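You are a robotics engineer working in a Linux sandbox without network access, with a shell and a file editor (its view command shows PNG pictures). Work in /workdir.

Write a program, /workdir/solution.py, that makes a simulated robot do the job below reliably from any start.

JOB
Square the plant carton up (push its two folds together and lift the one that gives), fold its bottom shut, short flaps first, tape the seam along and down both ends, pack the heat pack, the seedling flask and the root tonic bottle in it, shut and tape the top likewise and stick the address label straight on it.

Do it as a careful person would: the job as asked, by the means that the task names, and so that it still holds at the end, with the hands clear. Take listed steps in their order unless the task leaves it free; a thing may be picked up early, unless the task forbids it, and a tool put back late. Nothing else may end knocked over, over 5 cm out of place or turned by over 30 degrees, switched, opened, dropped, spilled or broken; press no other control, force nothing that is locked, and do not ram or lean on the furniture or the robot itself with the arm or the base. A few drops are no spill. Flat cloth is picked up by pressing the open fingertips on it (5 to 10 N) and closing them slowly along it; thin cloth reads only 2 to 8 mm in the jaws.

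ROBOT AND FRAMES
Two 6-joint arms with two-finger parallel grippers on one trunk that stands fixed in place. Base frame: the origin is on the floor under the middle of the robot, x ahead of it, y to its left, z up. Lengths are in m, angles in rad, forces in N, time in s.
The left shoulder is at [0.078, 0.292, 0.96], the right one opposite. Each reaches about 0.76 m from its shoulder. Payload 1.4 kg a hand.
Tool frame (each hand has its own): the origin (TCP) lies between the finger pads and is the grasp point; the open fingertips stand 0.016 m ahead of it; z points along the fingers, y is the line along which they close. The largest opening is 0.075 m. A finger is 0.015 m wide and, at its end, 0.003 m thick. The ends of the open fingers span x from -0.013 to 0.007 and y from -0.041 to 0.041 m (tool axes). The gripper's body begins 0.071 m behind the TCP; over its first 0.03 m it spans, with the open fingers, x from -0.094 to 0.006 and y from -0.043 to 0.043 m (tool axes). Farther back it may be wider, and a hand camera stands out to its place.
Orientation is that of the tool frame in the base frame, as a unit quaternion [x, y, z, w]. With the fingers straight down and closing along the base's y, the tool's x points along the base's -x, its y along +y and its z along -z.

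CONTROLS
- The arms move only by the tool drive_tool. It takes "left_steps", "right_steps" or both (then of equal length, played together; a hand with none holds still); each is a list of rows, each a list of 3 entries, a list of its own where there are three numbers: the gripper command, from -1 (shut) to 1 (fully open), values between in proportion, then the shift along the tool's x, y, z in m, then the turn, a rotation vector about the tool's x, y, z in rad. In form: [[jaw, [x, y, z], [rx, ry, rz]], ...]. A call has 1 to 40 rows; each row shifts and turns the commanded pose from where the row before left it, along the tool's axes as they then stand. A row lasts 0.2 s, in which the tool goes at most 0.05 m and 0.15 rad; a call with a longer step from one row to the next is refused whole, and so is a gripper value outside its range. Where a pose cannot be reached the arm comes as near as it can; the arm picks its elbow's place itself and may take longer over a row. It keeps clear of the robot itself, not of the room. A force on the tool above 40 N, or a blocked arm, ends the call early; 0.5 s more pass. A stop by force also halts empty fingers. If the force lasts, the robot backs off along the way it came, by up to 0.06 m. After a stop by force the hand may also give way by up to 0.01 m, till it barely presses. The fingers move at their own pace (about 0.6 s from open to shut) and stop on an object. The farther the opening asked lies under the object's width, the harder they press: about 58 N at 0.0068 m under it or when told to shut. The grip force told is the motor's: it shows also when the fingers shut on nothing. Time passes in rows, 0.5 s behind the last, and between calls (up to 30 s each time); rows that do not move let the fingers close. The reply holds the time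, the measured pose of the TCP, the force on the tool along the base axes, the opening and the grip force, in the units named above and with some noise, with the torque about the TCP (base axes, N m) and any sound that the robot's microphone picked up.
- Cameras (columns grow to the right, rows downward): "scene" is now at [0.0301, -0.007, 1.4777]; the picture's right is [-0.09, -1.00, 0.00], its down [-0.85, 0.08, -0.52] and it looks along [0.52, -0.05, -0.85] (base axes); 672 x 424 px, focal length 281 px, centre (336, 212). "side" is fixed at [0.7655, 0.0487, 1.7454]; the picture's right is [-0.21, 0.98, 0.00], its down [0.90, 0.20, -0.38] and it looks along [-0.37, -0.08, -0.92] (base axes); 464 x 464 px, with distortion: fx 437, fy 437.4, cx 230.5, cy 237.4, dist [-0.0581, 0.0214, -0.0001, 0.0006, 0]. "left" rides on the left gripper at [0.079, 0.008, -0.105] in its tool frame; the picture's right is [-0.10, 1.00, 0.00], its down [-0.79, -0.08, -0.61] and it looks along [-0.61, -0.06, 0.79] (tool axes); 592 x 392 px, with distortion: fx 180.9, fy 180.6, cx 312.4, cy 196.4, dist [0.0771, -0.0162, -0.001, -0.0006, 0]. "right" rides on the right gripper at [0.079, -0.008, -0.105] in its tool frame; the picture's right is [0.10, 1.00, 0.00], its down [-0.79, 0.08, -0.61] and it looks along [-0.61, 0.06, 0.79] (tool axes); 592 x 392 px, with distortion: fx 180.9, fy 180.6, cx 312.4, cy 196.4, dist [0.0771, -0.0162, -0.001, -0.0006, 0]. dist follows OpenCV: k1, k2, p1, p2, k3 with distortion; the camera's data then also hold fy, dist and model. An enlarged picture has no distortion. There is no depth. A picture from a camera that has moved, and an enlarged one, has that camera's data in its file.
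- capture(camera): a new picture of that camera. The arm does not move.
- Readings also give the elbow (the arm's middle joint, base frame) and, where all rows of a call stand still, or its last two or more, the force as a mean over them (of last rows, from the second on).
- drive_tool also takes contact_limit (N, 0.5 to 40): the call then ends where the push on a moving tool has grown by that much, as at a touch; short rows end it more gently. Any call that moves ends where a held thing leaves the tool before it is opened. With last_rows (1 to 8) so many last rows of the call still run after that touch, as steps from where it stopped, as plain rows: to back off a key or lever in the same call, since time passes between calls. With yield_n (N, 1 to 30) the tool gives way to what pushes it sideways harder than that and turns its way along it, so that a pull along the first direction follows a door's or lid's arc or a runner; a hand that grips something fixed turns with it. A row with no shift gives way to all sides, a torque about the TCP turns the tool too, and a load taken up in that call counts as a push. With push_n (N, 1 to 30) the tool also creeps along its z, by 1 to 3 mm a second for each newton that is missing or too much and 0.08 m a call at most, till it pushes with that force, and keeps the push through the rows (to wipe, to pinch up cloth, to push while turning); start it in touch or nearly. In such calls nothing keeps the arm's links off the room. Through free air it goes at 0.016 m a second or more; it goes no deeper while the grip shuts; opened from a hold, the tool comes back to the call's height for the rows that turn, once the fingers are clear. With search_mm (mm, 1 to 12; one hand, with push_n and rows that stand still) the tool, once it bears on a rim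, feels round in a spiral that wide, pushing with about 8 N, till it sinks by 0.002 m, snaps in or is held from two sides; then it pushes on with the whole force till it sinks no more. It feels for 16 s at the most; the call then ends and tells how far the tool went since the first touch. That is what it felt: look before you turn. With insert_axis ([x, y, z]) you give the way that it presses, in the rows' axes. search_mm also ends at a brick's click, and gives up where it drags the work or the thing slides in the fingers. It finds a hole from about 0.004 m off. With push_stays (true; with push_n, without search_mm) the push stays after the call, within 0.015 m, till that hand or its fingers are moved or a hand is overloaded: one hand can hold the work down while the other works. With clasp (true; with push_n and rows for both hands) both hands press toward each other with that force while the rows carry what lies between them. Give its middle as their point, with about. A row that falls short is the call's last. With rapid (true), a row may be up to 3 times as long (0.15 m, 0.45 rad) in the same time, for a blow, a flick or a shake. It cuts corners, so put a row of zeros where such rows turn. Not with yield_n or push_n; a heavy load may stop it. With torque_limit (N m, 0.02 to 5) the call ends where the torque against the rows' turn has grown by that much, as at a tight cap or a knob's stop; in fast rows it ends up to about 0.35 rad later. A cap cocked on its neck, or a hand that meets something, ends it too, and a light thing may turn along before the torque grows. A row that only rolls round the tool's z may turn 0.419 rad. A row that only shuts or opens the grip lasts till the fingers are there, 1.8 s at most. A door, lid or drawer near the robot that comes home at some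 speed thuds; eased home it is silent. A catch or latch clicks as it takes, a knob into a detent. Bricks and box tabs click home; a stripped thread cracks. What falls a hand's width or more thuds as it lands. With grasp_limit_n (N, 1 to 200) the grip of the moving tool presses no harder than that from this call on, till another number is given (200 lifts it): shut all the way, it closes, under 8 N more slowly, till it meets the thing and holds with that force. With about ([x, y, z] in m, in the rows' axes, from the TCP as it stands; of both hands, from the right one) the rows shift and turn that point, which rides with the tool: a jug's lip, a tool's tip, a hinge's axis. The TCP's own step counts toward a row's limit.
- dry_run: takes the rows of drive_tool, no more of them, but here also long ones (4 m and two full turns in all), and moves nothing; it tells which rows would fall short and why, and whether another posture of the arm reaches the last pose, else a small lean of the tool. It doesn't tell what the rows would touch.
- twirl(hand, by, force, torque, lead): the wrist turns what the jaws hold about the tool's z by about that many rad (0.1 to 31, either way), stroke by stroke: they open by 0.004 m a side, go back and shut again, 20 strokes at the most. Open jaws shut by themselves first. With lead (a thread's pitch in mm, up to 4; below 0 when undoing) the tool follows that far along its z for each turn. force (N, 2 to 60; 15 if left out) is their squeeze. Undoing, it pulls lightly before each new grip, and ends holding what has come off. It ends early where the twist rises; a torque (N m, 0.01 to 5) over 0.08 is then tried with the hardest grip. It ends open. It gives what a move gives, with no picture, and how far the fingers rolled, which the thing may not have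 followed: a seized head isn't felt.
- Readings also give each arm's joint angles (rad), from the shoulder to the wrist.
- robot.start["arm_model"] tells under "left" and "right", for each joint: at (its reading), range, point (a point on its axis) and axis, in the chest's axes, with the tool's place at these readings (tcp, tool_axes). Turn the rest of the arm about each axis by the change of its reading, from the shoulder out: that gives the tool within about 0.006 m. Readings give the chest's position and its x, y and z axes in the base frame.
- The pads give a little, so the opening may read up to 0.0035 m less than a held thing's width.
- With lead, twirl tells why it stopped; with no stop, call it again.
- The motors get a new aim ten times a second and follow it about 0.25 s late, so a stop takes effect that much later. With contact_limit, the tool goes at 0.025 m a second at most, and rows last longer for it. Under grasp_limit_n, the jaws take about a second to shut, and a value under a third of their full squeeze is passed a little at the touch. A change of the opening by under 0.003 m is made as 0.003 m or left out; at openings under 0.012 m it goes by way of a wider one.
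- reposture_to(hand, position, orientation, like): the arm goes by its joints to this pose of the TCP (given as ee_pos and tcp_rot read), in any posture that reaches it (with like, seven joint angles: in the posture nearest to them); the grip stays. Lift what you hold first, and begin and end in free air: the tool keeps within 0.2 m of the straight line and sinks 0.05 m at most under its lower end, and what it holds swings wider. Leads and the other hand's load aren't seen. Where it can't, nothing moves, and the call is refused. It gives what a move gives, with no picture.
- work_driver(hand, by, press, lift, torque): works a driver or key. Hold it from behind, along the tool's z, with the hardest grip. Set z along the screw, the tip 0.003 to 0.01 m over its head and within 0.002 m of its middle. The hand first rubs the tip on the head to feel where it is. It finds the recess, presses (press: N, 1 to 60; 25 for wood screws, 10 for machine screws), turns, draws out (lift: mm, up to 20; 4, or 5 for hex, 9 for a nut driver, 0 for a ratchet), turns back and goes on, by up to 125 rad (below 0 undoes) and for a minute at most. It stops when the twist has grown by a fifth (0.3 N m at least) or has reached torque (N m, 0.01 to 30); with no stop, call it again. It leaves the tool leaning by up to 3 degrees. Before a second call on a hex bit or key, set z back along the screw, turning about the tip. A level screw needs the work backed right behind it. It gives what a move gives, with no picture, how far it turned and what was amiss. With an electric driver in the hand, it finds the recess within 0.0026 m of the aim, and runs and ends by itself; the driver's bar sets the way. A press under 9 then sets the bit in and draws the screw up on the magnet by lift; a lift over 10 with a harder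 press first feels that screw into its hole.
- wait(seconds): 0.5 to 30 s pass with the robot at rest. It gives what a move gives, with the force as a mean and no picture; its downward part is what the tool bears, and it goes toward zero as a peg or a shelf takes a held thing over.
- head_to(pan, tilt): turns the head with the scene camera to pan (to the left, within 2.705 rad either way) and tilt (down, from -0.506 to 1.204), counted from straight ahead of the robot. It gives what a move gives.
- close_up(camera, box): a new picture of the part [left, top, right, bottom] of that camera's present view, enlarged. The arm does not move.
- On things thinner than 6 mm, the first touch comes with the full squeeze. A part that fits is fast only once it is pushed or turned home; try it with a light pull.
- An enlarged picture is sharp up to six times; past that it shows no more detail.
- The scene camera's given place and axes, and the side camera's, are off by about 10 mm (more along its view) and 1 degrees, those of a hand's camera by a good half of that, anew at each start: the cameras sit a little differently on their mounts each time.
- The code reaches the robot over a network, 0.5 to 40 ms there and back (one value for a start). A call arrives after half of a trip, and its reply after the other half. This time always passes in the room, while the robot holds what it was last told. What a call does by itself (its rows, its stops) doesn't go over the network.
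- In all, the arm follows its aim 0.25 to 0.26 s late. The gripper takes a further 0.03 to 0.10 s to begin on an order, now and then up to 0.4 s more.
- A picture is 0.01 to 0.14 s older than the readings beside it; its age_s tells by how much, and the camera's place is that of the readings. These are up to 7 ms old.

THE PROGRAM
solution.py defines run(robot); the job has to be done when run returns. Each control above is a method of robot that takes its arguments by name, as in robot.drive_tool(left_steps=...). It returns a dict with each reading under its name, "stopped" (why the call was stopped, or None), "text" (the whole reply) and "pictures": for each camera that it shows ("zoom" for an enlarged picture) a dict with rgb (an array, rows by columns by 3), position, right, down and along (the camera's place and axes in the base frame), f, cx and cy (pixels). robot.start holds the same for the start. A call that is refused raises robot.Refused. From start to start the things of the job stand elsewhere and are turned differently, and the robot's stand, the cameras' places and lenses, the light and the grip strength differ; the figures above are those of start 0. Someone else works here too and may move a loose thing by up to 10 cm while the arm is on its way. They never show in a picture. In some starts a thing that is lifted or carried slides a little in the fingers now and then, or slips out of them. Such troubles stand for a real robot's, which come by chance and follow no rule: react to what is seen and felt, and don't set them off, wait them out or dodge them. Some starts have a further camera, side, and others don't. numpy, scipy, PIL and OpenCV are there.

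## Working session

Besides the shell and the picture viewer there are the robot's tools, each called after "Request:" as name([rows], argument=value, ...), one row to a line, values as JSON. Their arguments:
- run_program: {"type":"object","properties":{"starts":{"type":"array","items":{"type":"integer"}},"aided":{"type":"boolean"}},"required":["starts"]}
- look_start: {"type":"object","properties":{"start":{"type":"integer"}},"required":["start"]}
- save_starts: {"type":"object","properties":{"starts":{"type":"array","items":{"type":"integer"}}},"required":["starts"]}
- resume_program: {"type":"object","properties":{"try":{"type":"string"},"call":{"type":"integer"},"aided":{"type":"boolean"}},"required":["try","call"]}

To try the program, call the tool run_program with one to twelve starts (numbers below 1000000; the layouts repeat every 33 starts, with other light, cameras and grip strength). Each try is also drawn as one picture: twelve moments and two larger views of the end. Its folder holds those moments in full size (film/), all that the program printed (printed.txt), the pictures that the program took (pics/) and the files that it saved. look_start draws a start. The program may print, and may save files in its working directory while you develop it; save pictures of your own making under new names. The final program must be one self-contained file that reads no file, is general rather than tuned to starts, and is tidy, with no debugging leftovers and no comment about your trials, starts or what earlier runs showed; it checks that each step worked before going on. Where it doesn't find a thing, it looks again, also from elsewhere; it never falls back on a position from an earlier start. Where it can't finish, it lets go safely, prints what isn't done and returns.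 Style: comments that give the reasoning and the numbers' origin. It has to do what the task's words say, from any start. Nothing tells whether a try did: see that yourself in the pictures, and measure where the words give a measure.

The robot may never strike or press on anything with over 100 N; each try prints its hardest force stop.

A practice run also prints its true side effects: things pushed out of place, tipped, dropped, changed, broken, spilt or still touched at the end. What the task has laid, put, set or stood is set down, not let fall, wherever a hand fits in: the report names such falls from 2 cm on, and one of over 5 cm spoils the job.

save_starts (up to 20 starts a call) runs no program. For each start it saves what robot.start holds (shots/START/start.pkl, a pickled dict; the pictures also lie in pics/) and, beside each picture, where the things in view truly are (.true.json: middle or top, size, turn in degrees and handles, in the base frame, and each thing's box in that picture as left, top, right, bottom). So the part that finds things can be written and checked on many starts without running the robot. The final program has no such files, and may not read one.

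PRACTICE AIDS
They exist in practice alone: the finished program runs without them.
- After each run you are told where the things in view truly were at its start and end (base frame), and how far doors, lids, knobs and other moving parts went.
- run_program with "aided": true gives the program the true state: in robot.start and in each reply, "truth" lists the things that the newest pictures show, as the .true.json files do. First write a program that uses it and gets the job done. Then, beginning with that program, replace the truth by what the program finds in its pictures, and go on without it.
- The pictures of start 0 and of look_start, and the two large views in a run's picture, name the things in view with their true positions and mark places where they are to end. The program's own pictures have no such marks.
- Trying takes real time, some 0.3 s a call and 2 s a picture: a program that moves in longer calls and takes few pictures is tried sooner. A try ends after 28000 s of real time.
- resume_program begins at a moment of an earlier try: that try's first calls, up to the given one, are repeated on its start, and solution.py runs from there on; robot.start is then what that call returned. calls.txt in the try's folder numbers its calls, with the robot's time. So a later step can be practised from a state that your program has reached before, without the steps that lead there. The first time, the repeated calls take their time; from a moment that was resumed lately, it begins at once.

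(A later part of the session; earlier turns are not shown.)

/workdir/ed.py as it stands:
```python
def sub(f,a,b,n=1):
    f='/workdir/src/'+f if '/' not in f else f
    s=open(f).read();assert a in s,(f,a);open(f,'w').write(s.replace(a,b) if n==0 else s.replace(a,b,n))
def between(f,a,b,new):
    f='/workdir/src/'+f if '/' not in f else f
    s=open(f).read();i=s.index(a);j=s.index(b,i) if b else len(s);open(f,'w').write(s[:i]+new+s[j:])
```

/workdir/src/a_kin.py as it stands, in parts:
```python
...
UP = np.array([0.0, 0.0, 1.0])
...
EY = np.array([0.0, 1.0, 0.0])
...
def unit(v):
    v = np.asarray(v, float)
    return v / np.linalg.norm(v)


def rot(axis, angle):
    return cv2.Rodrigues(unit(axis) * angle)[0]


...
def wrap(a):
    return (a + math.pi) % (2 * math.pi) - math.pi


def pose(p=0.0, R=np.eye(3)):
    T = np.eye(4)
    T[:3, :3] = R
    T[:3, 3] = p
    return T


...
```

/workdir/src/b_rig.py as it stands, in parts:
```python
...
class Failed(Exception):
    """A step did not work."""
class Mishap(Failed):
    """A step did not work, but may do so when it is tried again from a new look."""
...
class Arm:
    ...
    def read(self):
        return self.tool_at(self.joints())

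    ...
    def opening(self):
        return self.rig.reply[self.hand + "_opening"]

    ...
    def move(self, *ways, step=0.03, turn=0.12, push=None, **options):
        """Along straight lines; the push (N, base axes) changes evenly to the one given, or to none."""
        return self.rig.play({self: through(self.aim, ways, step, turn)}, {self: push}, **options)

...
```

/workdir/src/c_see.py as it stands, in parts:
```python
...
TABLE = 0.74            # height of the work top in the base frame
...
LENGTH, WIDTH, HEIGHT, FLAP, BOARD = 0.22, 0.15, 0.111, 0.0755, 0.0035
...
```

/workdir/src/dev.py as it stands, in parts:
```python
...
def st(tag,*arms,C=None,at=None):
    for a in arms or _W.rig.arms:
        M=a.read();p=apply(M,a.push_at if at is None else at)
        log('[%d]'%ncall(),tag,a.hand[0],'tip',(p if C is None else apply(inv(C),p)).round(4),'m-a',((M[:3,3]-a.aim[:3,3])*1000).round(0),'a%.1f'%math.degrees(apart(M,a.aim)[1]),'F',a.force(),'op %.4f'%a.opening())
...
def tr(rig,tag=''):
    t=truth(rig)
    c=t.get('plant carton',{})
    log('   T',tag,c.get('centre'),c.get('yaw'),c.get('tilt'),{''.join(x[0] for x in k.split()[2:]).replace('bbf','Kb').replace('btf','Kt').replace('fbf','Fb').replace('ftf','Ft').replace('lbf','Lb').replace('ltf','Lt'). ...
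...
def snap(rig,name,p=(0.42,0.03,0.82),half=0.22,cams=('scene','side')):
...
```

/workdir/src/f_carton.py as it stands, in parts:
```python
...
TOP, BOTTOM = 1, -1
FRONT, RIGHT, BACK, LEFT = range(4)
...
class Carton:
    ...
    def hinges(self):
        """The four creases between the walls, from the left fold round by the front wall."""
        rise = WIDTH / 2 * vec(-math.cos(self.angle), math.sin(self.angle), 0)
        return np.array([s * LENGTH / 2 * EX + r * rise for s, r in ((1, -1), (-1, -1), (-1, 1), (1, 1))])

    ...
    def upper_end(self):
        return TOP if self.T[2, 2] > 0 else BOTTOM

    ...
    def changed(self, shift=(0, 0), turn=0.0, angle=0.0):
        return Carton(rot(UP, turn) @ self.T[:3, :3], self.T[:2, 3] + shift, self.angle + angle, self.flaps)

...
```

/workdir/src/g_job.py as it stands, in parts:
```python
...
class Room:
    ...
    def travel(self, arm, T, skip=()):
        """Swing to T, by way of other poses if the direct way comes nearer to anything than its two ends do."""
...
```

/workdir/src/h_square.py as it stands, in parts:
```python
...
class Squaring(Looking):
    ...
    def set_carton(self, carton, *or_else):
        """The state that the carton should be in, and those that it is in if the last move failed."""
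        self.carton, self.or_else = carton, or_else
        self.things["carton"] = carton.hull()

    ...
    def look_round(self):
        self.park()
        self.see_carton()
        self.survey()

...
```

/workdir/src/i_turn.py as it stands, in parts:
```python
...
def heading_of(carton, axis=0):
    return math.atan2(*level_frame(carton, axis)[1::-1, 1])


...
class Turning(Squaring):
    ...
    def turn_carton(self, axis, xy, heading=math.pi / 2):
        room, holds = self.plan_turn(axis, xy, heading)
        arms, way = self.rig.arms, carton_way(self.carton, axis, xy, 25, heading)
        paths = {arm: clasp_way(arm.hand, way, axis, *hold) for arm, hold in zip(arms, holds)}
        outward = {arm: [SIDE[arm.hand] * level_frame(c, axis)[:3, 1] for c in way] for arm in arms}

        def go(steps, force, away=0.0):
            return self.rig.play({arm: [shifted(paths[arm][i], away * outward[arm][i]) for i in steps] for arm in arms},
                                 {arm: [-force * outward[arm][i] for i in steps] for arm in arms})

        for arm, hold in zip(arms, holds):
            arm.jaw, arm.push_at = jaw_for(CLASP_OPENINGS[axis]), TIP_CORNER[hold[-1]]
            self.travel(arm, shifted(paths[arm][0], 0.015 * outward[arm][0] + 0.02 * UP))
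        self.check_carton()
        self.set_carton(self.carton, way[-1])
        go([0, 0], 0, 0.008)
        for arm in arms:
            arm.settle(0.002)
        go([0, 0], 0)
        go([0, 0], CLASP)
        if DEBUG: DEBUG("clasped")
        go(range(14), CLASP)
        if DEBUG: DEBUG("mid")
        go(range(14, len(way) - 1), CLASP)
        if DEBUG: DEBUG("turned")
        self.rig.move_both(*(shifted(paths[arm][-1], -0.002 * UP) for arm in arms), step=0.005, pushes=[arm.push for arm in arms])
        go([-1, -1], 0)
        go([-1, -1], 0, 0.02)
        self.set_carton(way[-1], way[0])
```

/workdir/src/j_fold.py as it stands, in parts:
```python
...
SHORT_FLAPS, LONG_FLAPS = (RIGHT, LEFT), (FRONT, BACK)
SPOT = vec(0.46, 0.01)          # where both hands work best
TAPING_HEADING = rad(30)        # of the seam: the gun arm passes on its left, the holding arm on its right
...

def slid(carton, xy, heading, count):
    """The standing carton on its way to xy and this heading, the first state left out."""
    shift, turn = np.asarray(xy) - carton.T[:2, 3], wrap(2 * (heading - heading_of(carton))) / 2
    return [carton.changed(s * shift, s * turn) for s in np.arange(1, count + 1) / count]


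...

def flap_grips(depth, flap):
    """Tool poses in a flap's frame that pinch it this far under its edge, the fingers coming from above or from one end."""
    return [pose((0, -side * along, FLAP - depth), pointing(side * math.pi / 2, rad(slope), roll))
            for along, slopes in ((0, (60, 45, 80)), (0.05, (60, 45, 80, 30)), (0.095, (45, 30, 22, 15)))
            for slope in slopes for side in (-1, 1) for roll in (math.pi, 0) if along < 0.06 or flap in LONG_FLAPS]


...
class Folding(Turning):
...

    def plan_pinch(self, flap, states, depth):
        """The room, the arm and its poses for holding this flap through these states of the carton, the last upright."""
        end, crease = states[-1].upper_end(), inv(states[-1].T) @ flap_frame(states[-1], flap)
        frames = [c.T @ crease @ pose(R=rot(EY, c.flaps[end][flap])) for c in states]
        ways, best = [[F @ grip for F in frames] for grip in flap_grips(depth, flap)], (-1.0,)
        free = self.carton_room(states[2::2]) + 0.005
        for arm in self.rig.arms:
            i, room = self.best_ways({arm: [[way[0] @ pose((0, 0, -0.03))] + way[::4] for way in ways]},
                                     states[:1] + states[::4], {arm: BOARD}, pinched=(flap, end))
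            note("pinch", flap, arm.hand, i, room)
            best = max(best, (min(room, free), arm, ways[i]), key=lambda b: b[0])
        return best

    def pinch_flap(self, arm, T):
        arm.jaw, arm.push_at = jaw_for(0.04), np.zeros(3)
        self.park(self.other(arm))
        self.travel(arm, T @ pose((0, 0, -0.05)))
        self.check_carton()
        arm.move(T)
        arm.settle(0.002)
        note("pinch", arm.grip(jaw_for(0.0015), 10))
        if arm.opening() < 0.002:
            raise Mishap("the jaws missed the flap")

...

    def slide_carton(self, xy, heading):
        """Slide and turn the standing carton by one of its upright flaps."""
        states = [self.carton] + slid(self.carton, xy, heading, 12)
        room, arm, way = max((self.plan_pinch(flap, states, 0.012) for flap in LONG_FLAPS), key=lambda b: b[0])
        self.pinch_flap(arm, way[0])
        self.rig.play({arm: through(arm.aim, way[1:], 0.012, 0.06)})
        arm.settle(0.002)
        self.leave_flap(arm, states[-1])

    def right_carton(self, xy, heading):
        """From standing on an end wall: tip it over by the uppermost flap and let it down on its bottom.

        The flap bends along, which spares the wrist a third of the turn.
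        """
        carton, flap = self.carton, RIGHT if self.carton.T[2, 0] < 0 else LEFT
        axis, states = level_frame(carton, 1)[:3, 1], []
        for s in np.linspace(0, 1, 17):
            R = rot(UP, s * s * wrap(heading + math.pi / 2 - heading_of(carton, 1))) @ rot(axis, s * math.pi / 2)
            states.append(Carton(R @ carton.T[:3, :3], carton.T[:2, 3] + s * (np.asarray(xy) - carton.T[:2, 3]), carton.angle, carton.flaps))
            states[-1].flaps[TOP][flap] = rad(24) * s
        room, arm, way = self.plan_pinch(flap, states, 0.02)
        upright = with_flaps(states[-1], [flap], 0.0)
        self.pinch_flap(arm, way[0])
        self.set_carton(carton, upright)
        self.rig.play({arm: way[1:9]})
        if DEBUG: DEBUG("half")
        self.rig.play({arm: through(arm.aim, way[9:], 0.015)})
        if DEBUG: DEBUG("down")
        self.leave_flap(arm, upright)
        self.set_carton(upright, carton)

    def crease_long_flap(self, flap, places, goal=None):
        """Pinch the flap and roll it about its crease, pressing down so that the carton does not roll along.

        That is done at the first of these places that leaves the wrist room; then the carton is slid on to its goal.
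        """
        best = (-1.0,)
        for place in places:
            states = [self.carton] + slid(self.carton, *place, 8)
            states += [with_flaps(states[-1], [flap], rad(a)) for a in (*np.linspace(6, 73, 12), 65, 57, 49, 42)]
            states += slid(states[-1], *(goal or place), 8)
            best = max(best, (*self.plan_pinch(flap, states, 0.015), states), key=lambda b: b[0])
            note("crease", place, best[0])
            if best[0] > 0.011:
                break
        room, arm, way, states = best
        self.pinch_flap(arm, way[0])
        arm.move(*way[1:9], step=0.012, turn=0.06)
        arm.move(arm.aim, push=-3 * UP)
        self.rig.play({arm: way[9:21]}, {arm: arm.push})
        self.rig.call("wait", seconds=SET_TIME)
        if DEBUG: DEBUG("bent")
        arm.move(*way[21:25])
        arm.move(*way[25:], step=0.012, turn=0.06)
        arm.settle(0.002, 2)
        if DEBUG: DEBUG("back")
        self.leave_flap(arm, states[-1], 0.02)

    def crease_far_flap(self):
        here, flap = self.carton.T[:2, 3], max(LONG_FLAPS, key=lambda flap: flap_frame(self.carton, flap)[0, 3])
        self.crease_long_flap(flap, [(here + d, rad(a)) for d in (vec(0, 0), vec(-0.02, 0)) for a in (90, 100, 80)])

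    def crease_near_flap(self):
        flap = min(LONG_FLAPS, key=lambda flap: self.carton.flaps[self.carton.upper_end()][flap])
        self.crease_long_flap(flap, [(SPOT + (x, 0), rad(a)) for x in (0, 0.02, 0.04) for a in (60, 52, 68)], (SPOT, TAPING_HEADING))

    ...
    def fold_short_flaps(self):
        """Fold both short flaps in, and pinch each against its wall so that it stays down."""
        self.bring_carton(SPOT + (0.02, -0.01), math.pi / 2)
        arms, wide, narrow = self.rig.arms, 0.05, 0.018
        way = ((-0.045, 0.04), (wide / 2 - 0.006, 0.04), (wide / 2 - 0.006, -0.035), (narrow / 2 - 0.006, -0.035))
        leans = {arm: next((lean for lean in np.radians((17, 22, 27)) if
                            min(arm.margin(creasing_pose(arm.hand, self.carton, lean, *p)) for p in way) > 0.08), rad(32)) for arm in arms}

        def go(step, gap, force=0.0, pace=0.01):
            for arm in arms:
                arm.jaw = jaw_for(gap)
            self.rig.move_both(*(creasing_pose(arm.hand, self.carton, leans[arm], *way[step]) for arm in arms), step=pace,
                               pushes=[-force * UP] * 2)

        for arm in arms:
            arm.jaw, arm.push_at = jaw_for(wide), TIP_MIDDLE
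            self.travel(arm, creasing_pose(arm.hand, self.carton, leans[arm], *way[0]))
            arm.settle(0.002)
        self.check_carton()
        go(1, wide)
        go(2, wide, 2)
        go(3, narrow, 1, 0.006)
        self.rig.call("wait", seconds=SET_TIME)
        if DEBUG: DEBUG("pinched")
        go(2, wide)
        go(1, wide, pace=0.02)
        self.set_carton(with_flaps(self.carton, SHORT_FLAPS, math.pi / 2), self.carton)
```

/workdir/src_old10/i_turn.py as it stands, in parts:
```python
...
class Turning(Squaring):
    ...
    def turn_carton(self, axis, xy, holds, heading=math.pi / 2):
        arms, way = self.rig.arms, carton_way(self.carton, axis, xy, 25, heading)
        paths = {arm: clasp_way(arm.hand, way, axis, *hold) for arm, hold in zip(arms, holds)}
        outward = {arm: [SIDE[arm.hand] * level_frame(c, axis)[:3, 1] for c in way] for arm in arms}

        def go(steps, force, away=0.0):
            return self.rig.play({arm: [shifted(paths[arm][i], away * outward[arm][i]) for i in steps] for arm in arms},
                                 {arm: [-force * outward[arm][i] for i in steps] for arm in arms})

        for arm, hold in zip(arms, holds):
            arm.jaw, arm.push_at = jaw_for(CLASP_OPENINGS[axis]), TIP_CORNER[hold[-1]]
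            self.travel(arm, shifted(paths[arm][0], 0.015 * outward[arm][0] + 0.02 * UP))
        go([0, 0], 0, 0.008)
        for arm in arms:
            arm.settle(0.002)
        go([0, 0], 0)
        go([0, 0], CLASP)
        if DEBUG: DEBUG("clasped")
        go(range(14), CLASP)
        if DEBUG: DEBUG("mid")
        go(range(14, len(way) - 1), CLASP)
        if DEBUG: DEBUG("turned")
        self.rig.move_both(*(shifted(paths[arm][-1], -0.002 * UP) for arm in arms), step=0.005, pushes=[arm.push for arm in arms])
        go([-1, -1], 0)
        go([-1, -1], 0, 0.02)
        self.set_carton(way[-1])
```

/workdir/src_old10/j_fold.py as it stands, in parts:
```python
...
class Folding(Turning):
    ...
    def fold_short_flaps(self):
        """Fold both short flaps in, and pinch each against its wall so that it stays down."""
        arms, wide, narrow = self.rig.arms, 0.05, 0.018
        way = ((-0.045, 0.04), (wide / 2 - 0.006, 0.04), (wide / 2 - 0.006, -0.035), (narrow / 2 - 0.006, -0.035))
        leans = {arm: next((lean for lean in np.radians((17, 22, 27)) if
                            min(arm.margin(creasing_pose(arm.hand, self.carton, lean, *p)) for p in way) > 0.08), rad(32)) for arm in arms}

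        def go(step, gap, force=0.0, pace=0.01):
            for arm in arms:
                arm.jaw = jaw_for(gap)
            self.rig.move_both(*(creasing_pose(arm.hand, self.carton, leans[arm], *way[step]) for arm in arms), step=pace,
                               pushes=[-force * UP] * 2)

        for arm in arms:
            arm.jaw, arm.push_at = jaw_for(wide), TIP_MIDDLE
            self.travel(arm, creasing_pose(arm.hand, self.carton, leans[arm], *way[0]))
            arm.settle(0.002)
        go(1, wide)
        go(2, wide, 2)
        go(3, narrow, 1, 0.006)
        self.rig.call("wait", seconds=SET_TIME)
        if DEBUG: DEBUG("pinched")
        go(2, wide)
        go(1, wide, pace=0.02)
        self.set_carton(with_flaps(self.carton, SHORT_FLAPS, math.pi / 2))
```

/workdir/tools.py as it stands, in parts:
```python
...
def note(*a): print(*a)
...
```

View /tmp/a.png

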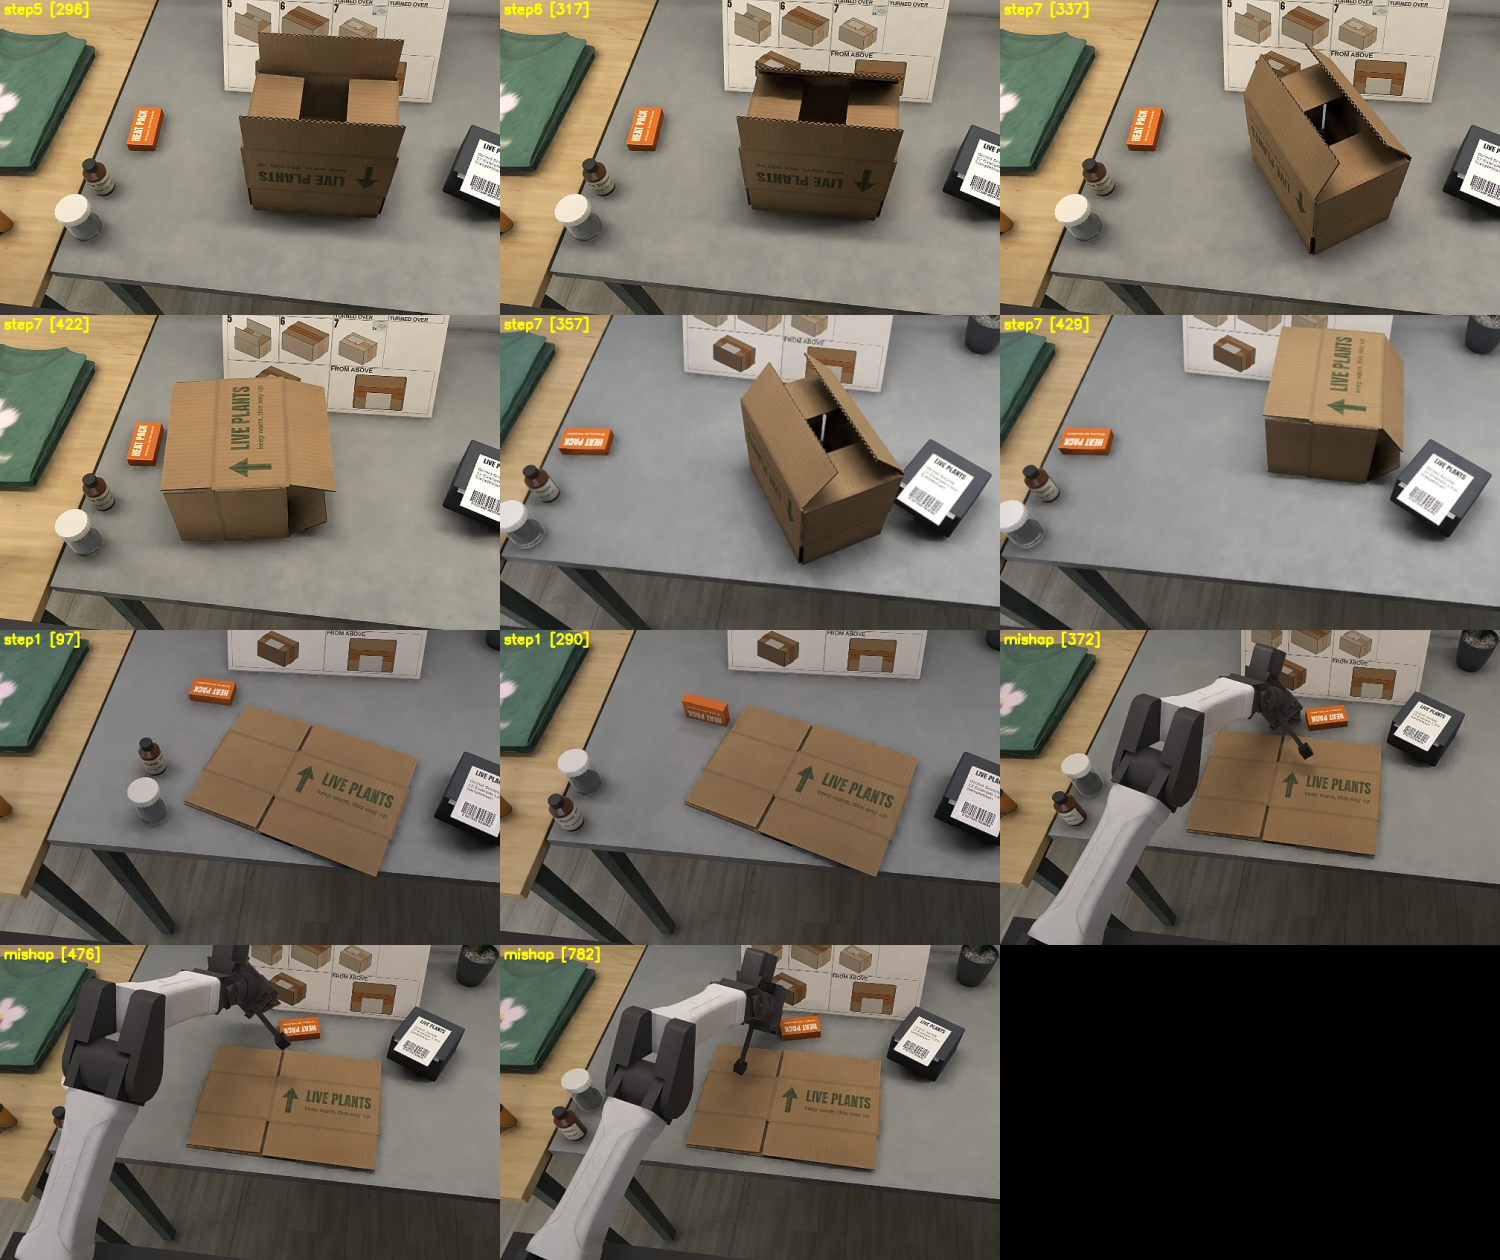

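```bash
cd /workdir && cat > /tmp/p.py <<'E'
from ed import *
between('src/j_fold.py','def slid(carton','def flap_grips','''def level_axis(carton):
    """Its length, unless that stands upright."""
    return int(abs(carton.T[2, 0]) > 0.5)


def slid(carton, xy, heading, count):
    """The carton on its way over the table to xy and this heading, the first state left out."""
    shift, turn = np.asarray(xy) - carton.T[:2, 3], wrap(2 * (heading - heading_of(carton, level_axis(carton)))) / 2
    return [carton.changed(s * shift, s * turn) for s in np.arange(1, count + 1) / count]


def flap_frame(carton, flap, end):
    """At the middle of a flap's crease: z toward its free edge, x toward its inner face."""
    a, b = carton.hinges()[[flap, (flap + 1) % 4]]
    inward = unit(np.cross(b - a, UP))
    return carton.T @ pose((a + b) / 2 - BOARD / 2 * inward + end * (HEIGHT / 2 - BOARD * (flap % 2)) * UP,
                           np.column_stack([inward, np.cross(end * UP, inward), end * UP]) @ rot(EY, carton.flaps[end][flap]))


''')
between('src/j_fold.py','    def plan_pinch(self','        ways, best =','''    def plan_pinch(self, flap, end, states, depth):
        """The room, the arm and its poses for holding this flap through these states of the carton."""
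        frames = [flap_frame(c, flap, end) for c in states]
''')
sub('src/j_fold.py','way[0] @ pose((0, 0, -0.03))]','way[0] @ pose((0, 0, -0.04))]')
sub('src/j_fold.py','self.travel(arm, T @ pose((0, 0, -0.05)))','self.travel(arm, T @ pose((0, 0, -0.04)))')
sub('src/j_fold.py','self.plan_pinch(flap, states, 0.02)','self.plan_pinch(flap, TOP, states, 0.02)')
sub('src/j_fold.py','self.plan_pinch(flap, states, 0.015)','self.plan_pinch(flap, self.carton.upper_end(), states, 0.015)')
sub('src/j_fold.py','flap_frame(self.carton, flap)[0, 3]','flap_frame(self.carton, flap, self.carton.upper_end())[0, 3]')
between('src/j_fold.py','    def slide_carton(self','        self.pinch_flap(arm, way[0])','''    def slide_carton(self, xy, heading):
        """Slide and turn the carton by a flap: an upper one if it stands, else one of those toward the robot."""
        states, z, best = [self.carton] + slid(self.carton, xy, heading, 12), self.carton.T[:3, 2], (-1.0,)
        end, flaps = (self.carton.upper_end(), LONG_FLAPS) if abs(z[2]) > 0.5 else (BOTTOM if z[0] > 0 else TOP, (RIGHT, LEFT, BACK, FRONT))
        for flap in sorted(flaps, key=lambda flap: flap_frame(self.carton, flap, end)[0, 3]):
            if best[0] < 0.012 and flap_frame(self.carton, flap, end)[2, 3] > TABLE + 0.03:
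                best = max(best, self.plan_pinch(flap, end, states, 0.012), key=lambda b: b[0])
        note("slide", xy, heading, best[0])
        if best[0] < 0:
            raise Failed("no hand finds room to slide the carton")
        room, arm, way = best
''')
sub('src/j_fold.py','''        self.set_carton(upright, carton)
''','')
sub('src/j_fold.py','''        if DEBUG: DEBUG("down")
''','''        if DEBUG: DEBUG("down")
        if arm.opening() < 0.002:
            raise Mishap("the flap has slipped from the jaws")
''')
sub('src/j_fold.py','SHORT_FLAPS, math.pi / 2), self.carton)','SHORT_FLAPS, math.pi / 2))')
sub('src/i_turn.py','        self.set_carton(way[-1], way[0])\n','        self.set_carton(way[-1])\n')
sub('src/i_turn.py','''        go([-1, -1], 0)
''','''        squeeze = sum((arm.aim - arm.read())[:3, 3] @ outward[arm][-1] for arm in arms)
        note("squeeze", squeeze)
        if squeeze > 0.03:
            raise Mishap("the carton has slipped from between the hands")
        go([-1, -1], 0)
''')
sub('src/j_fold.py','arm.move(arm.aim, push=-3 * UP)','arm.move(arm.aim, push=-CREASE_PUSH * UP)')
sub('src/j_fold.py','SPOT = vec','CREASE_PUSH = 3\nSPOT = vec')
E
python /tmp/p.py; cat > exp/c1.py <<'E'
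def main(w):
    global DEBUG,CREASE_PUSH
    CREASE_PUSH=3
    def dbg(tag):
        st(tag);snap(w.rig,tag,(0.46,0.02,0.85),0.2,('scene','side'));tr(w.rig)
    DEBUG=dbg
    w.crease_near_flap();w.look_round();dbg('end')
E
./mk exp/c1.py 92 6 53
```

```text
resume try runs/092_start53 call 317
```

```bash
cd /workdir && ls src && wc -l src/*.py && cat exp/c1.py && cat exp/all.py
```

```text
a_kin.py
b_rig.py
c_see.py
d_room.py
dev.py
e_cal.py
f_carton.py
f_things.py
g_job.py
g_look.py
h_square.py
i_turn.py
j_fold.py
k_tape.py
l_pack.py
m_label.py
x_job.py
   145 src/a_kin.py
   242 src/b_rig.py
   208 src/c_see.py
   105 src/d_room.py
    97 src/dev.py
   173 src/e_cal.py
   157 src/f_carton.py
   130 src/f_things.py
   119 src/g_job.py
   120 src/g_look.py
   265 src/h_square.py
   107 src/i_turn.py
   197 src/j_fold.py
   242 src/k_tape.py
   179 src/l_pack.py
    82 src/m_label.py
   116 src/x_job.py
  2684 total
def main(w):
    global DEBUG,CREASE_PUSH
    CREASE_PUSH=3
    def dbg(tag):
        st(tag);snap(w.rig,tag,(0.46,0.02,0.85),0.2,('scene','side'));tr(w.rig)
    DEBUG=dbg
    w.crease_near_flap();w.look_round();dbg('end')
def main(w):
    global DEBUG
    DEBUG=lambda tag: (snap(w.rig,tag,(0.46,0.15,0.8),0.3,('scene',)),tt(w)) if tag=='mishap' else tgun(w) if tag=='grip' else None
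    if not hasattr(w,'next'):
        w.prepare();w.next=0;tt(w);ckpt(w,'0')
    steps=w.steps()
    while w.next<min(len(steps),LAST):
        log('=====',w.next,steps[w.next][0],'cpu %.0f'%_time.process_time())
        try: w.do(*steps[w.next][1:]);w.next+=1
        finally: snap(w.rig,'step%d'%w.next,(0.46,0.12,0.8),0.27,('scene',));tt(w)
        ckpt(w,str(w.next))
def tgun(w):
    if not aided(w): return
    t=truth(w.rig).get('green tape gun')
    log('   G',t and {k:t[k] for k in t if k in('centre','handles','yaw','tilt')},'tool',w.rig.left.read()[:3,3])
LAST=99
```

Request:
resume_program(try="runs/092_start53", call=317, aided=true)

```text
start 53: the program ran to its end; ended at 526 s after 27 calls; force stops 0; side effects: none; picture: runs/093_start53/film.png
truly, at the start (base frame, m): plant carton middle [0.391, 0.063, 0.742], turned -90.0 degrees; heat pack middle [0.524, 0.239, 0.751], turned 78.0 degrees; plant carton inside top [0.342, 0.063, 0.818], turned -90.0 degrees; seedling flask middle [0.342, 0.248, 0.779], turned -91.0 degrees; root tonic bottle middle [0.406, 0.241, 0.781], turned -82.0 degrees; address label middle [0.468, -0.282, 0.815], turned -112.0 degrees; plant carton back bottom flap middle [0.297, -0.087, 0.751], turned to 0.0 degrees (shut 90.0, open 0.0); plant carton back wall middle [0.391, -0.087, 0.751], turned to 178.0 degrees (shut 90.0, open 0.0); plant carton front bottom flap middle [0.297, 0.063, 0.742], turned to 0.0 degrees (shut 90.0, open 0.0); plant carton left bottom flap middle [0.301, 0.098, 0.748], turned to 0.0 degrees (shut 90.0, open 0.0); plant carton left wall middle [0.391, 0.098, 0.748], turned to 2.0 degrees (shut 90.0, open 0.0); plant carton left top flap middle [0.481, 0.098,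 0.748], turned to 0.0 degrees (shut 90.0, open 0.0); plant carton back top flap middle [0.485, -0.087, 0.751], turned to 0.0 degrees (shut 90.0, open 0.0); green tape gun middle [0.475, 0.378, 0.769], turned 1.0 degrees; plant carton front top flap middle [0.485, 0.063, 0.742], turned to 0.0 degrees (shut 90.0, open 0.0); label feeder middle [0.492, -0.292, 0.777], turned -112.0 degrees
truly, at the end (base frame, m): plant carton middle [0.413, 0.066, 0.871], turned -145.0 degrees; heat pack middle [0.54, 0.343, 0.751], turned 4.0 degrees; plant carton inside top [0.457, 0.003, 0.921], turned -145.0 degrees; seedling flask middle [0.328, 0.386, 0.779], turned -73.0 degrees; root tonic bottle middle [0.41, 0.385, 0.781], turned -73.0 degrees; address label middle [0.468, -0.282, 0.815], turned -112.0 degrees; green tape gun middle [0.194, 0.615, 0.769], turned -16.0 degrees; pot deck middle [0.468, -0.595, 0.754], turned -2.0 degrees; parts block middle [0.358, -0.82, 0.748], turned -90.0 degrees; level float middle [0.358, -0.863, 0.789], turned -90.0 degrees; label feeder middle [0.492, -0.292, 0.777], turned -112.0 degrees; folded green t-shirt middle [0.605, 0.661, 0.769], turned -89.0 degrees; level tube middle [0.358, -0.912, 0.78], turned -90.0 degrees; folded green t-shirt middle [0.613, 0.652, 0.749], turned -91.0 degrees
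truly, parts that move: plant carton back bottom flap turns from 90 (shut) to 0 (open) degrees: 0 at the start, -3.4 to 70.9 on the way, 40 at the end; plant carton back wall turns from 90 (shut) to 0 (open) degrees: 178 at the start, 45 to 178 on the way, 91 at the end; plant carton front bottom flap turns from 90 (shut) to 0 (open) degrees: 0 at the start, -1.5 to 48.6 on the way, 26.2 at the end; plant carton left bottom flap turns from 90 (shut) to 0 (open) degrees: 0 at the start, 0 to 154.2 on the way, 91.6 at the end; plant carton left wall turns from 90 (shut) to 0 (open) degrees: 2 at the start, 2 to 135 on the way, 89 at the end; plant carton left top flap turns from 90 (shut) to 0 (open) degrees: 0 at the start, 0 to 0 on the way, 0 at the end; plant carton back top flap turns from 90 (shut) to 0 (open) degrees: 0 at the start, 0 to 3.6 on the way, 0 at the end; plant carton front top flap turns from 90 (shut) to 0 (open) degrees: 0 at the start, -2.2 to 1.2 on the way, 1 at the end
```

```bash
cd /workdir && cat src/j_fold.py && ./lg 93 53 . 40 200; ls runs/093_start53
```

```text
# ---------------------------------------------------------- folding the flaps

SHORT_FLAPS, LONG_FLAPS = (RIGHT, LEFT), (FRONT, BACK)
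CREASE_PUSH = 3
SPOT = vec(0.46, 0.01)          # where both hands work best
TAPING_HEADING = rad(30)        # of the seam: the gun arm passes on its left, the holding arm on its right


def with_flaps(carton, flaps, angle):
    """The carton with these of its upper flaps folded in by angle."""
    other = copy.copy(carton)
    other.flaps = {end: f.copy() for end, f in carton.flaps.items()}
    other.flaps[carton.upper_end()][list(flaps)] = angle
    return other


def level_axis(carton):
    """Its length, unless that stands upright."""
    return int(abs(carton.T[2, 0]) > 0.5)


def slid(carton, xy, heading, count):
    """The carton on its way over the table to xy and this heading, the first state left out."""
    shift, turn = np.asarray(xy) - carton.T[:2, 3], wrap(2 * (heading - heading_of(carton, level_axis(carton)))) / 2
    return [carton.changed(s * shift, s * turn) for s in np.arange(1, count + 1) / count]


def flap_frame(carton, flap, end):
    """At the middle of a flap's crease: z toward its free edge, x toward its inner face."""
    a, b = carton.hinges()[[flap, (flap + 1) % 4]]
    inward = unit(np.cross(b - a, UP))
    return carton.T @ pose((a + b) / 2 - BOARD / 2 * inward + end * (HEIGHT / 2 - BOARD * (flap % 2)) * UP,
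                           np.column_stack([inward, np.cross(end * UP, inward), end * UP]) @ rot(EY, carton.flaps[end][flap]))


def flap_grips(depth, flap):
    """Tool poses in a flap's frame that pinch it this far under its edge, the fingers coming from above or from one end."""
    return [pose((0, -side * along, FLAP - depth), pointing(side * math.pi / 2, rad(slope), roll))
            for along, slopes in ((0, (60, 45, 80)), (0.05, (60, 45, 80, 30)), (0.095, (45, 30, 22, 15)))
            for slope in slopes for side in (-1, 1) for roll in (math.pi, 0) if along < 0.06 or flap in LONG_FLAPS]


def creasing_pose(hand, carton, lean, inward, up):
    """Fingers down astride a short wall, their middle this far inward and up from its rim; the hand leans back by lean."""
    s = SIDE[hand]
    return level_frame(carton) @ tip_pose(vec(-0.015, s * (END - BOARD / 2 - inward), HEIGHT / 2 - BOARD + up),
                                          rot(EY, -lean) @ rot(EX, -s * rad(8)) @ frame(-UP, EY))


class Folding(Turning):
    """The flaps are worked so that the forces cancel, for the light carton slides or tips under a newton."""

    def plan_pinch(self, flap, end, states, depth):
        """The room, the arm and its poses for holding this flap through these states of the carton."""
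        frames = [flap_frame(c, flap, end) for c in states]
        ways, best = [[F @ grip for F in frames] for grip in flap_grips(depth, flap)], (-1.0,)
        free = self.carton_room(states[2::2]) + 0.005
        for arm in self.rig.arms:
            i, room = self.best_ways({arm: [[way[0] @ pose((0, 0, -0.04))] + way[::4] for way in ways]},
                                     states[:1] + states[::4], {arm: BOARD}, pinched=(flap, end))
            note("pinch", flap, arm.hand, i, room)
            best = max(best, (min(room, free), arm, ways[i]), key=lambda b: b[0])
        return best

    def pinch_flap(self, arm, T):
        arm.jaw, arm.push_at = jaw_for(0.04), np.zeros(3)
        self.park(self.other(arm))
        self.travel(arm, T @ pose((0, 0, -0.04)))
        self.check_carton()
        arm.move(T)
        arm.settle(0.002)
        note("pinch", arm.grip(jaw_for(0.0015), 10))
        if arm.opening() < 0.002:
            raise Mishap("the jaws missed the flap")

    def leave_flap(self, arm, carton, opening=0.04):
        """Let go, and draw the whole hand clear of the carton, which stands like this now."""
        arm.grip(jaw_for(opening))
        self.set_carton(carton)
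        way = [arm.aim @ pose((0, 0, -0.04))]
        while self.things["carton"].gap(self.balls(arm, way[-1])) < 0.02 and len(way) < 6:
            way.append(lean_in(arm, shifted(way[-1], 0.02 * UP)))
        arm.move(*way, step=0.02)

    def slide_carton(self, xy, heading):
        """Slide and turn the carton by a flap: an upper one if it stands, else one of those toward the robot."""
        states, z, best = [self.carton] + slid(self.carton, xy, heading, 12), self.carton.T[:3, 2], (-1.0,)
        end, flaps = (self.carton.upper_end(), LONG_FLAPS) if abs(z[2]) > 0.5 else (BOTTOM if z[0] > 0 else TOP, (RIGHT, LEFT, BACK, FRONT))
        for flap in sorted(flaps, key=lambda flap: flap_frame(self.carton, flap, end)[0, 3]):
            if best[0] < 0.012 and flap_frame(self.carton, flap, end)[2, 3] > TABLE + 0.03:
                best = max(best, self.plan_pinch(flap, end, states, 0.012), key=lambda b: b[0])
        note("slide", xy, heading, best[0])
        if best[0] < 0:
            raise Failed("no hand finds room to slide the carton")
        room, arm, way = best
        self.pinch_flap(arm, way[0])
        self.rig.play({arm: through(arm.aim, way[1:], 0.012, 0.06)})
        arm.settle(0.002)
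        self.leave_flap(arm, states[-1])

    def right_carton(self, xy, heading):
        """From standing on an end wall: tip it over by the uppermost flap and let it down on its bottom.

        The flap bends along, which spares the wrist a third of the turn.
        """
        carton, flap = self.carton, RIGHT if self.carton.T[2, 0] < 0 else LEFT
        axis, states = level_frame(carton, 1)[:3, 1], []
        for s in np.linspace(0, 1, 17):
            R = rot(UP, s * s * wrap(heading + math.pi / 2 - heading_of(carton, 1))) @ rot(axis, s * math.pi / 2)
            states.append(Carton(R @ carton.T[:3, :3], carton.T[:2, 3] + s * (np.asarray(xy) - carton.T[:2, 3]), carton.angle, carton.flaps))
            states[-1].flaps[TOP][flap] = rad(24) * s
        room, arm, way = self.plan_pinch(flap, TOP, states, 0.02)
        upright = with_flaps(states[-1], [flap], 0.0)
        self.pinch_flap(arm, way[0])
        self.set_carton(carton, upright)
        self.rig.play({arm: way[1:9]})
        if DEBUG: DEBUG("half")
        self.rig.play({arm: through(arm.aim, way[9:], 0.015)})
        if DEBUG: DEBUG("down")
        if arm.opening() < 0.002:
            raise Mishap("the flap has slipped from the jaws")
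        self.leave_flap(arm, upright)

    def crease_long_flap(self, flap, places, goal=None):
        """Pinch the flap and roll it about its crease, pressing down so that the carton does not roll along.

        That is done at the first of these places that leaves the wrist room; then the carton is slid on to its goal.
        """
        best = (-1.0,)
        for place in places:
            states = [self.carton] + slid(self.carton, *place, 8)
            states += [with_flaps(states[-1], [flap], rad(a)) for a in (*np.linspace(6, 73, 12), 65, 57, 49, 42)]
            states += slid(states[-1], *(goal or place), 8)
            best = max(best, (*self.plan_pinch(flap, self.carton.upper_end(), states, 0.015), states), key=lambda b: b[0])
            note("crease", place, best[0])
            if best[0] > 0.011:
                break
        room, arm, way, states = best
        self.pinch_flap(arm, way[0])
        arm.move(*way[1:9], step=0.012, turn=0.06)
        arm.move(arm.aim, push=-CREASE_PUSH * UP)
        self.rig.play({arm: way[9:21]}, {arm: arm.push})
        self.rig.call("wait", seconds=SET_TIME)
        if DEBUG: DEBUG("bent")
        arm.move(*way[21:25])
        arm.move(*way[25:], step=0.012, turn=0.06)
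        arm.settle(0.002, 2)
        if DEBUG: DEBUG("back")
        self.leave_flap(arm, states[-1], 0.02)

    def crease_far_flap(self):
        here, flap = self.carton.T[:2, 3], max(LONG_FLAPS, key=lambda flap: flap_frame(self.carton, flap, self.carton.upper_end())[0, 3])
        self.crease_long_flap(flap, [(here + d, rad(a)) for d in (vec(0, 0), vec(-0.02, 0)) for a in (90, 100, 80)])

    def crease_near_flap(self):
        flap = min(LONG_FLAPS, key=lambda flap: self.carton.flaps[self.carton.upper_end()][flap])
        self.crease_long_flap(flap, [(SPOT + (x, 0), rad(a)) for x in (0, 0.02, 0.04) for a in (60, 52, 68)], (SPOT, TAPING_HEADING))

    def stands_at(self, xy, heading):
        return np.linalg.norm(self.carton.T[:2, 3] - xy) < 0.025 and abs(wrap(2 * (heading_of(self.carton) - heading))) < rad(20)

    def bring_carton(self, xy, heading):
        for _ in range(3):
            if self.stands_at(xy, heading):
                return
            self.slide_carton(xy, heading)
            self.look_round()

    def fold_short_flaps(self):
        """Fold both short flaps in, and pinch each against its wall so that it stays down."""
        self.bring_carton(SPOT + (0.02, -0.01), math.pi / 2)
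        arms, wide, narrow = self.rig.arms, 0.05, 0.018
        way = ((-0.045, 0.04), (wide / 2 - 0.006, 0.04), (wide / 2 - 0.006, -0.035), (narrow / 2 - 0.006, -0.035))
        leans = {arm: next((lean for lean in np.radians((17, 22, 27)) if
                            min(arm.margin(creasing_pose(arm.hand, self.carton, lean, *p)) for p in way) > 0.08), rad(32)) for arm in arms}

        def go(step, gap, force=0.0, pace=0.01):
            for arm in arms:
                arm.jaw = jaw_for(gap)
            self.rig.move_both(*(creasing_pose(arm.hand, self.carton, leans[arm], *way[step]) for arm in arms), step=pace,
                               pushes=[-force * UP] * 2)

        for arm in arms:
            arm.jaw, arm.push_at = jaw_for(wide), TIP_MIDDLE
            self.travel(arm, creasing_pose(arm.hand, self.carton, leans[arm], *way[0]))
            arm.settle(0.002)
        self.check_carton()
        go(1, wide)
        go(2, wide, 2)
        go(3, narrow, 1, 0.006)
        self.rig.call("wait", seconds=SET_TIME)
        if DEBUG: DEBUG("pinched")
        go(2, wide)
        go(1, wide, pace=0.02)
        self.set_carton(with_flaps(self.carton, SHORT_FLAPS, math.pi / 2))
[317] pinch 0 left 7 -0.15566287534879222
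[317] pinch 0 right 42 0.006680038324471452
[317] crease (array([0.46, 0.01]), 0.9075712110370514) 0.006680038324471756
[317] pinch 0 left 5 -0.16567363731445142
[317] pinch 0 right 42 0.006680038324471773
[317] crease (array([0.46, 0.01]), 1.1868238913561442) 0.006680038324471773
[317] pinch 0 left 5 -0.1656736373144517
[317] pinch 0 right 42 0.006680038324471756
[317] crease (array([0.48, 0.01]), 1.0471975511965976) 0.006680038324471773
[317] pinch 0 left 7 -0.15793884810777287
[317] pinch 0 right 42 0.006680038324471472
[317] crease (array([0.48, 0.01]), 0.9075712110370514) 0.006680038324471773
[317] pinch 0 left 5 -0.16567363731445142
[317] pinch 0 right 42 0.006680038324471393
[317] crease (array([0.48, 0.01]), 1.1868238913561442) 0.006680038324471773
[317] pinch 0 left 5 -0.18048247671992604
[317] pinch 0 right 42 0.006680038324471789
[317] crease (array([0.5 , 0.01]), 1.0471975511965976) 0.006680038324471789
[317] pinch 0 left 7 -0.17440760530226251
[317] pinch 0 right 42 0.0066800383244720075
[317] crease (array([0.5 , 0.01]), 0.9075712110370514) 0.0066800383244720075
[317] pinch 0 left 5 -0.16567363731445142
[317] pinch 0 right 42 0.006680038324472129
[317] crease (array([0.5 , 0.01]), 1.1868238913561442) 0.006680038324472129
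[319] carton False [0.4731 0.0031 0.871 ] 87.84611756736415 [62306] fill 0.944 off 0.0023
[321] pinch 0.0027
[325] bent l tip [0.2505 0.5449 0.9888] m-a [-4. -1. -2.] a1.0 F [ 1.7  0.5 -0.2] op 0.0503
[325] bent r tip [ 0.4692 -0.0756  0.9757] m-a [21. -7. 31.] a14.5 F [-2.7 -3.7 12.2] op 0.0051
   T  [0.46, 0.035, 0.895] -116.0 99 {'Kb': 40.4, 'Kt': 1.6, 'bw': 92.4, 'Fb': 48.6, 'Ft': 1.0, 'Lb': 91.7, 'lw': 87.6, 'Rb': 93.5, 'Rt': -0.0, 'rw': 87.6}
[332] back l tip [0.2505 0.545  0.989 ] m-a [-4. -1. -2.] a0.9 F [ 0.1  1.  -0.5] op 0.0503
[332] back r tip [ 0.362  -0.0047  0.9722] m-a [-0. -0.  1.] a0.3 F [ 1.5 -0.2  2. ] op 0.0034
   T  [0.422, 0.076, 0.872] -149.0 90 {'Kb': 40.0, 'Kt': 0.0, 'bw': 90.4, 'Fb': 40.0, 'Ft': 1.2, 'Lb': 91.7, 'lw': 89.6, 'Rb': 93.5, 'Rt': -0.0, 'rw': 89.6}
[338] carton False [0.4575 0.0037 0.871 ] 87.84611756736415 [28339] fill 0.910 off 0.0136
[339] see label scene [ 0.4648 -0.2825] -22.038776254538863 share 1.00 moved 0.0001
[340] see flask scene [0.3269 0.3833] 0.6848357070179473 share 1.00 moved 0.0001
[341] see bottle scene [0.4076 0.3812] -25.998630129300373 share 0.91 moved 0.0002
[342] see heat pack scene [0.538  0.3394] 5.462107156208921 share 0.75 moved 0.0000
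[342] end l tip [0.2506 0.5449 0.9891] m-a [-4. -1. -2.] a0.9 F [ 1.2  0.2 -1.8] op 0.0503
[342] end r tip [ 0.2553 -0.5451  1.0078] m-a [ 1. -1.  1.] a0.4 F [-0.8  3.2 -2.6] op 0.0206
   T  [0.413, 0.066, 0.871] -145.0 90 {}
calls.txt
film
film.png
log.txt
pics
printed.txt
rec.pkl
s_328_bent.png
s_334_back.png
s_344_end.png
solution.py
```

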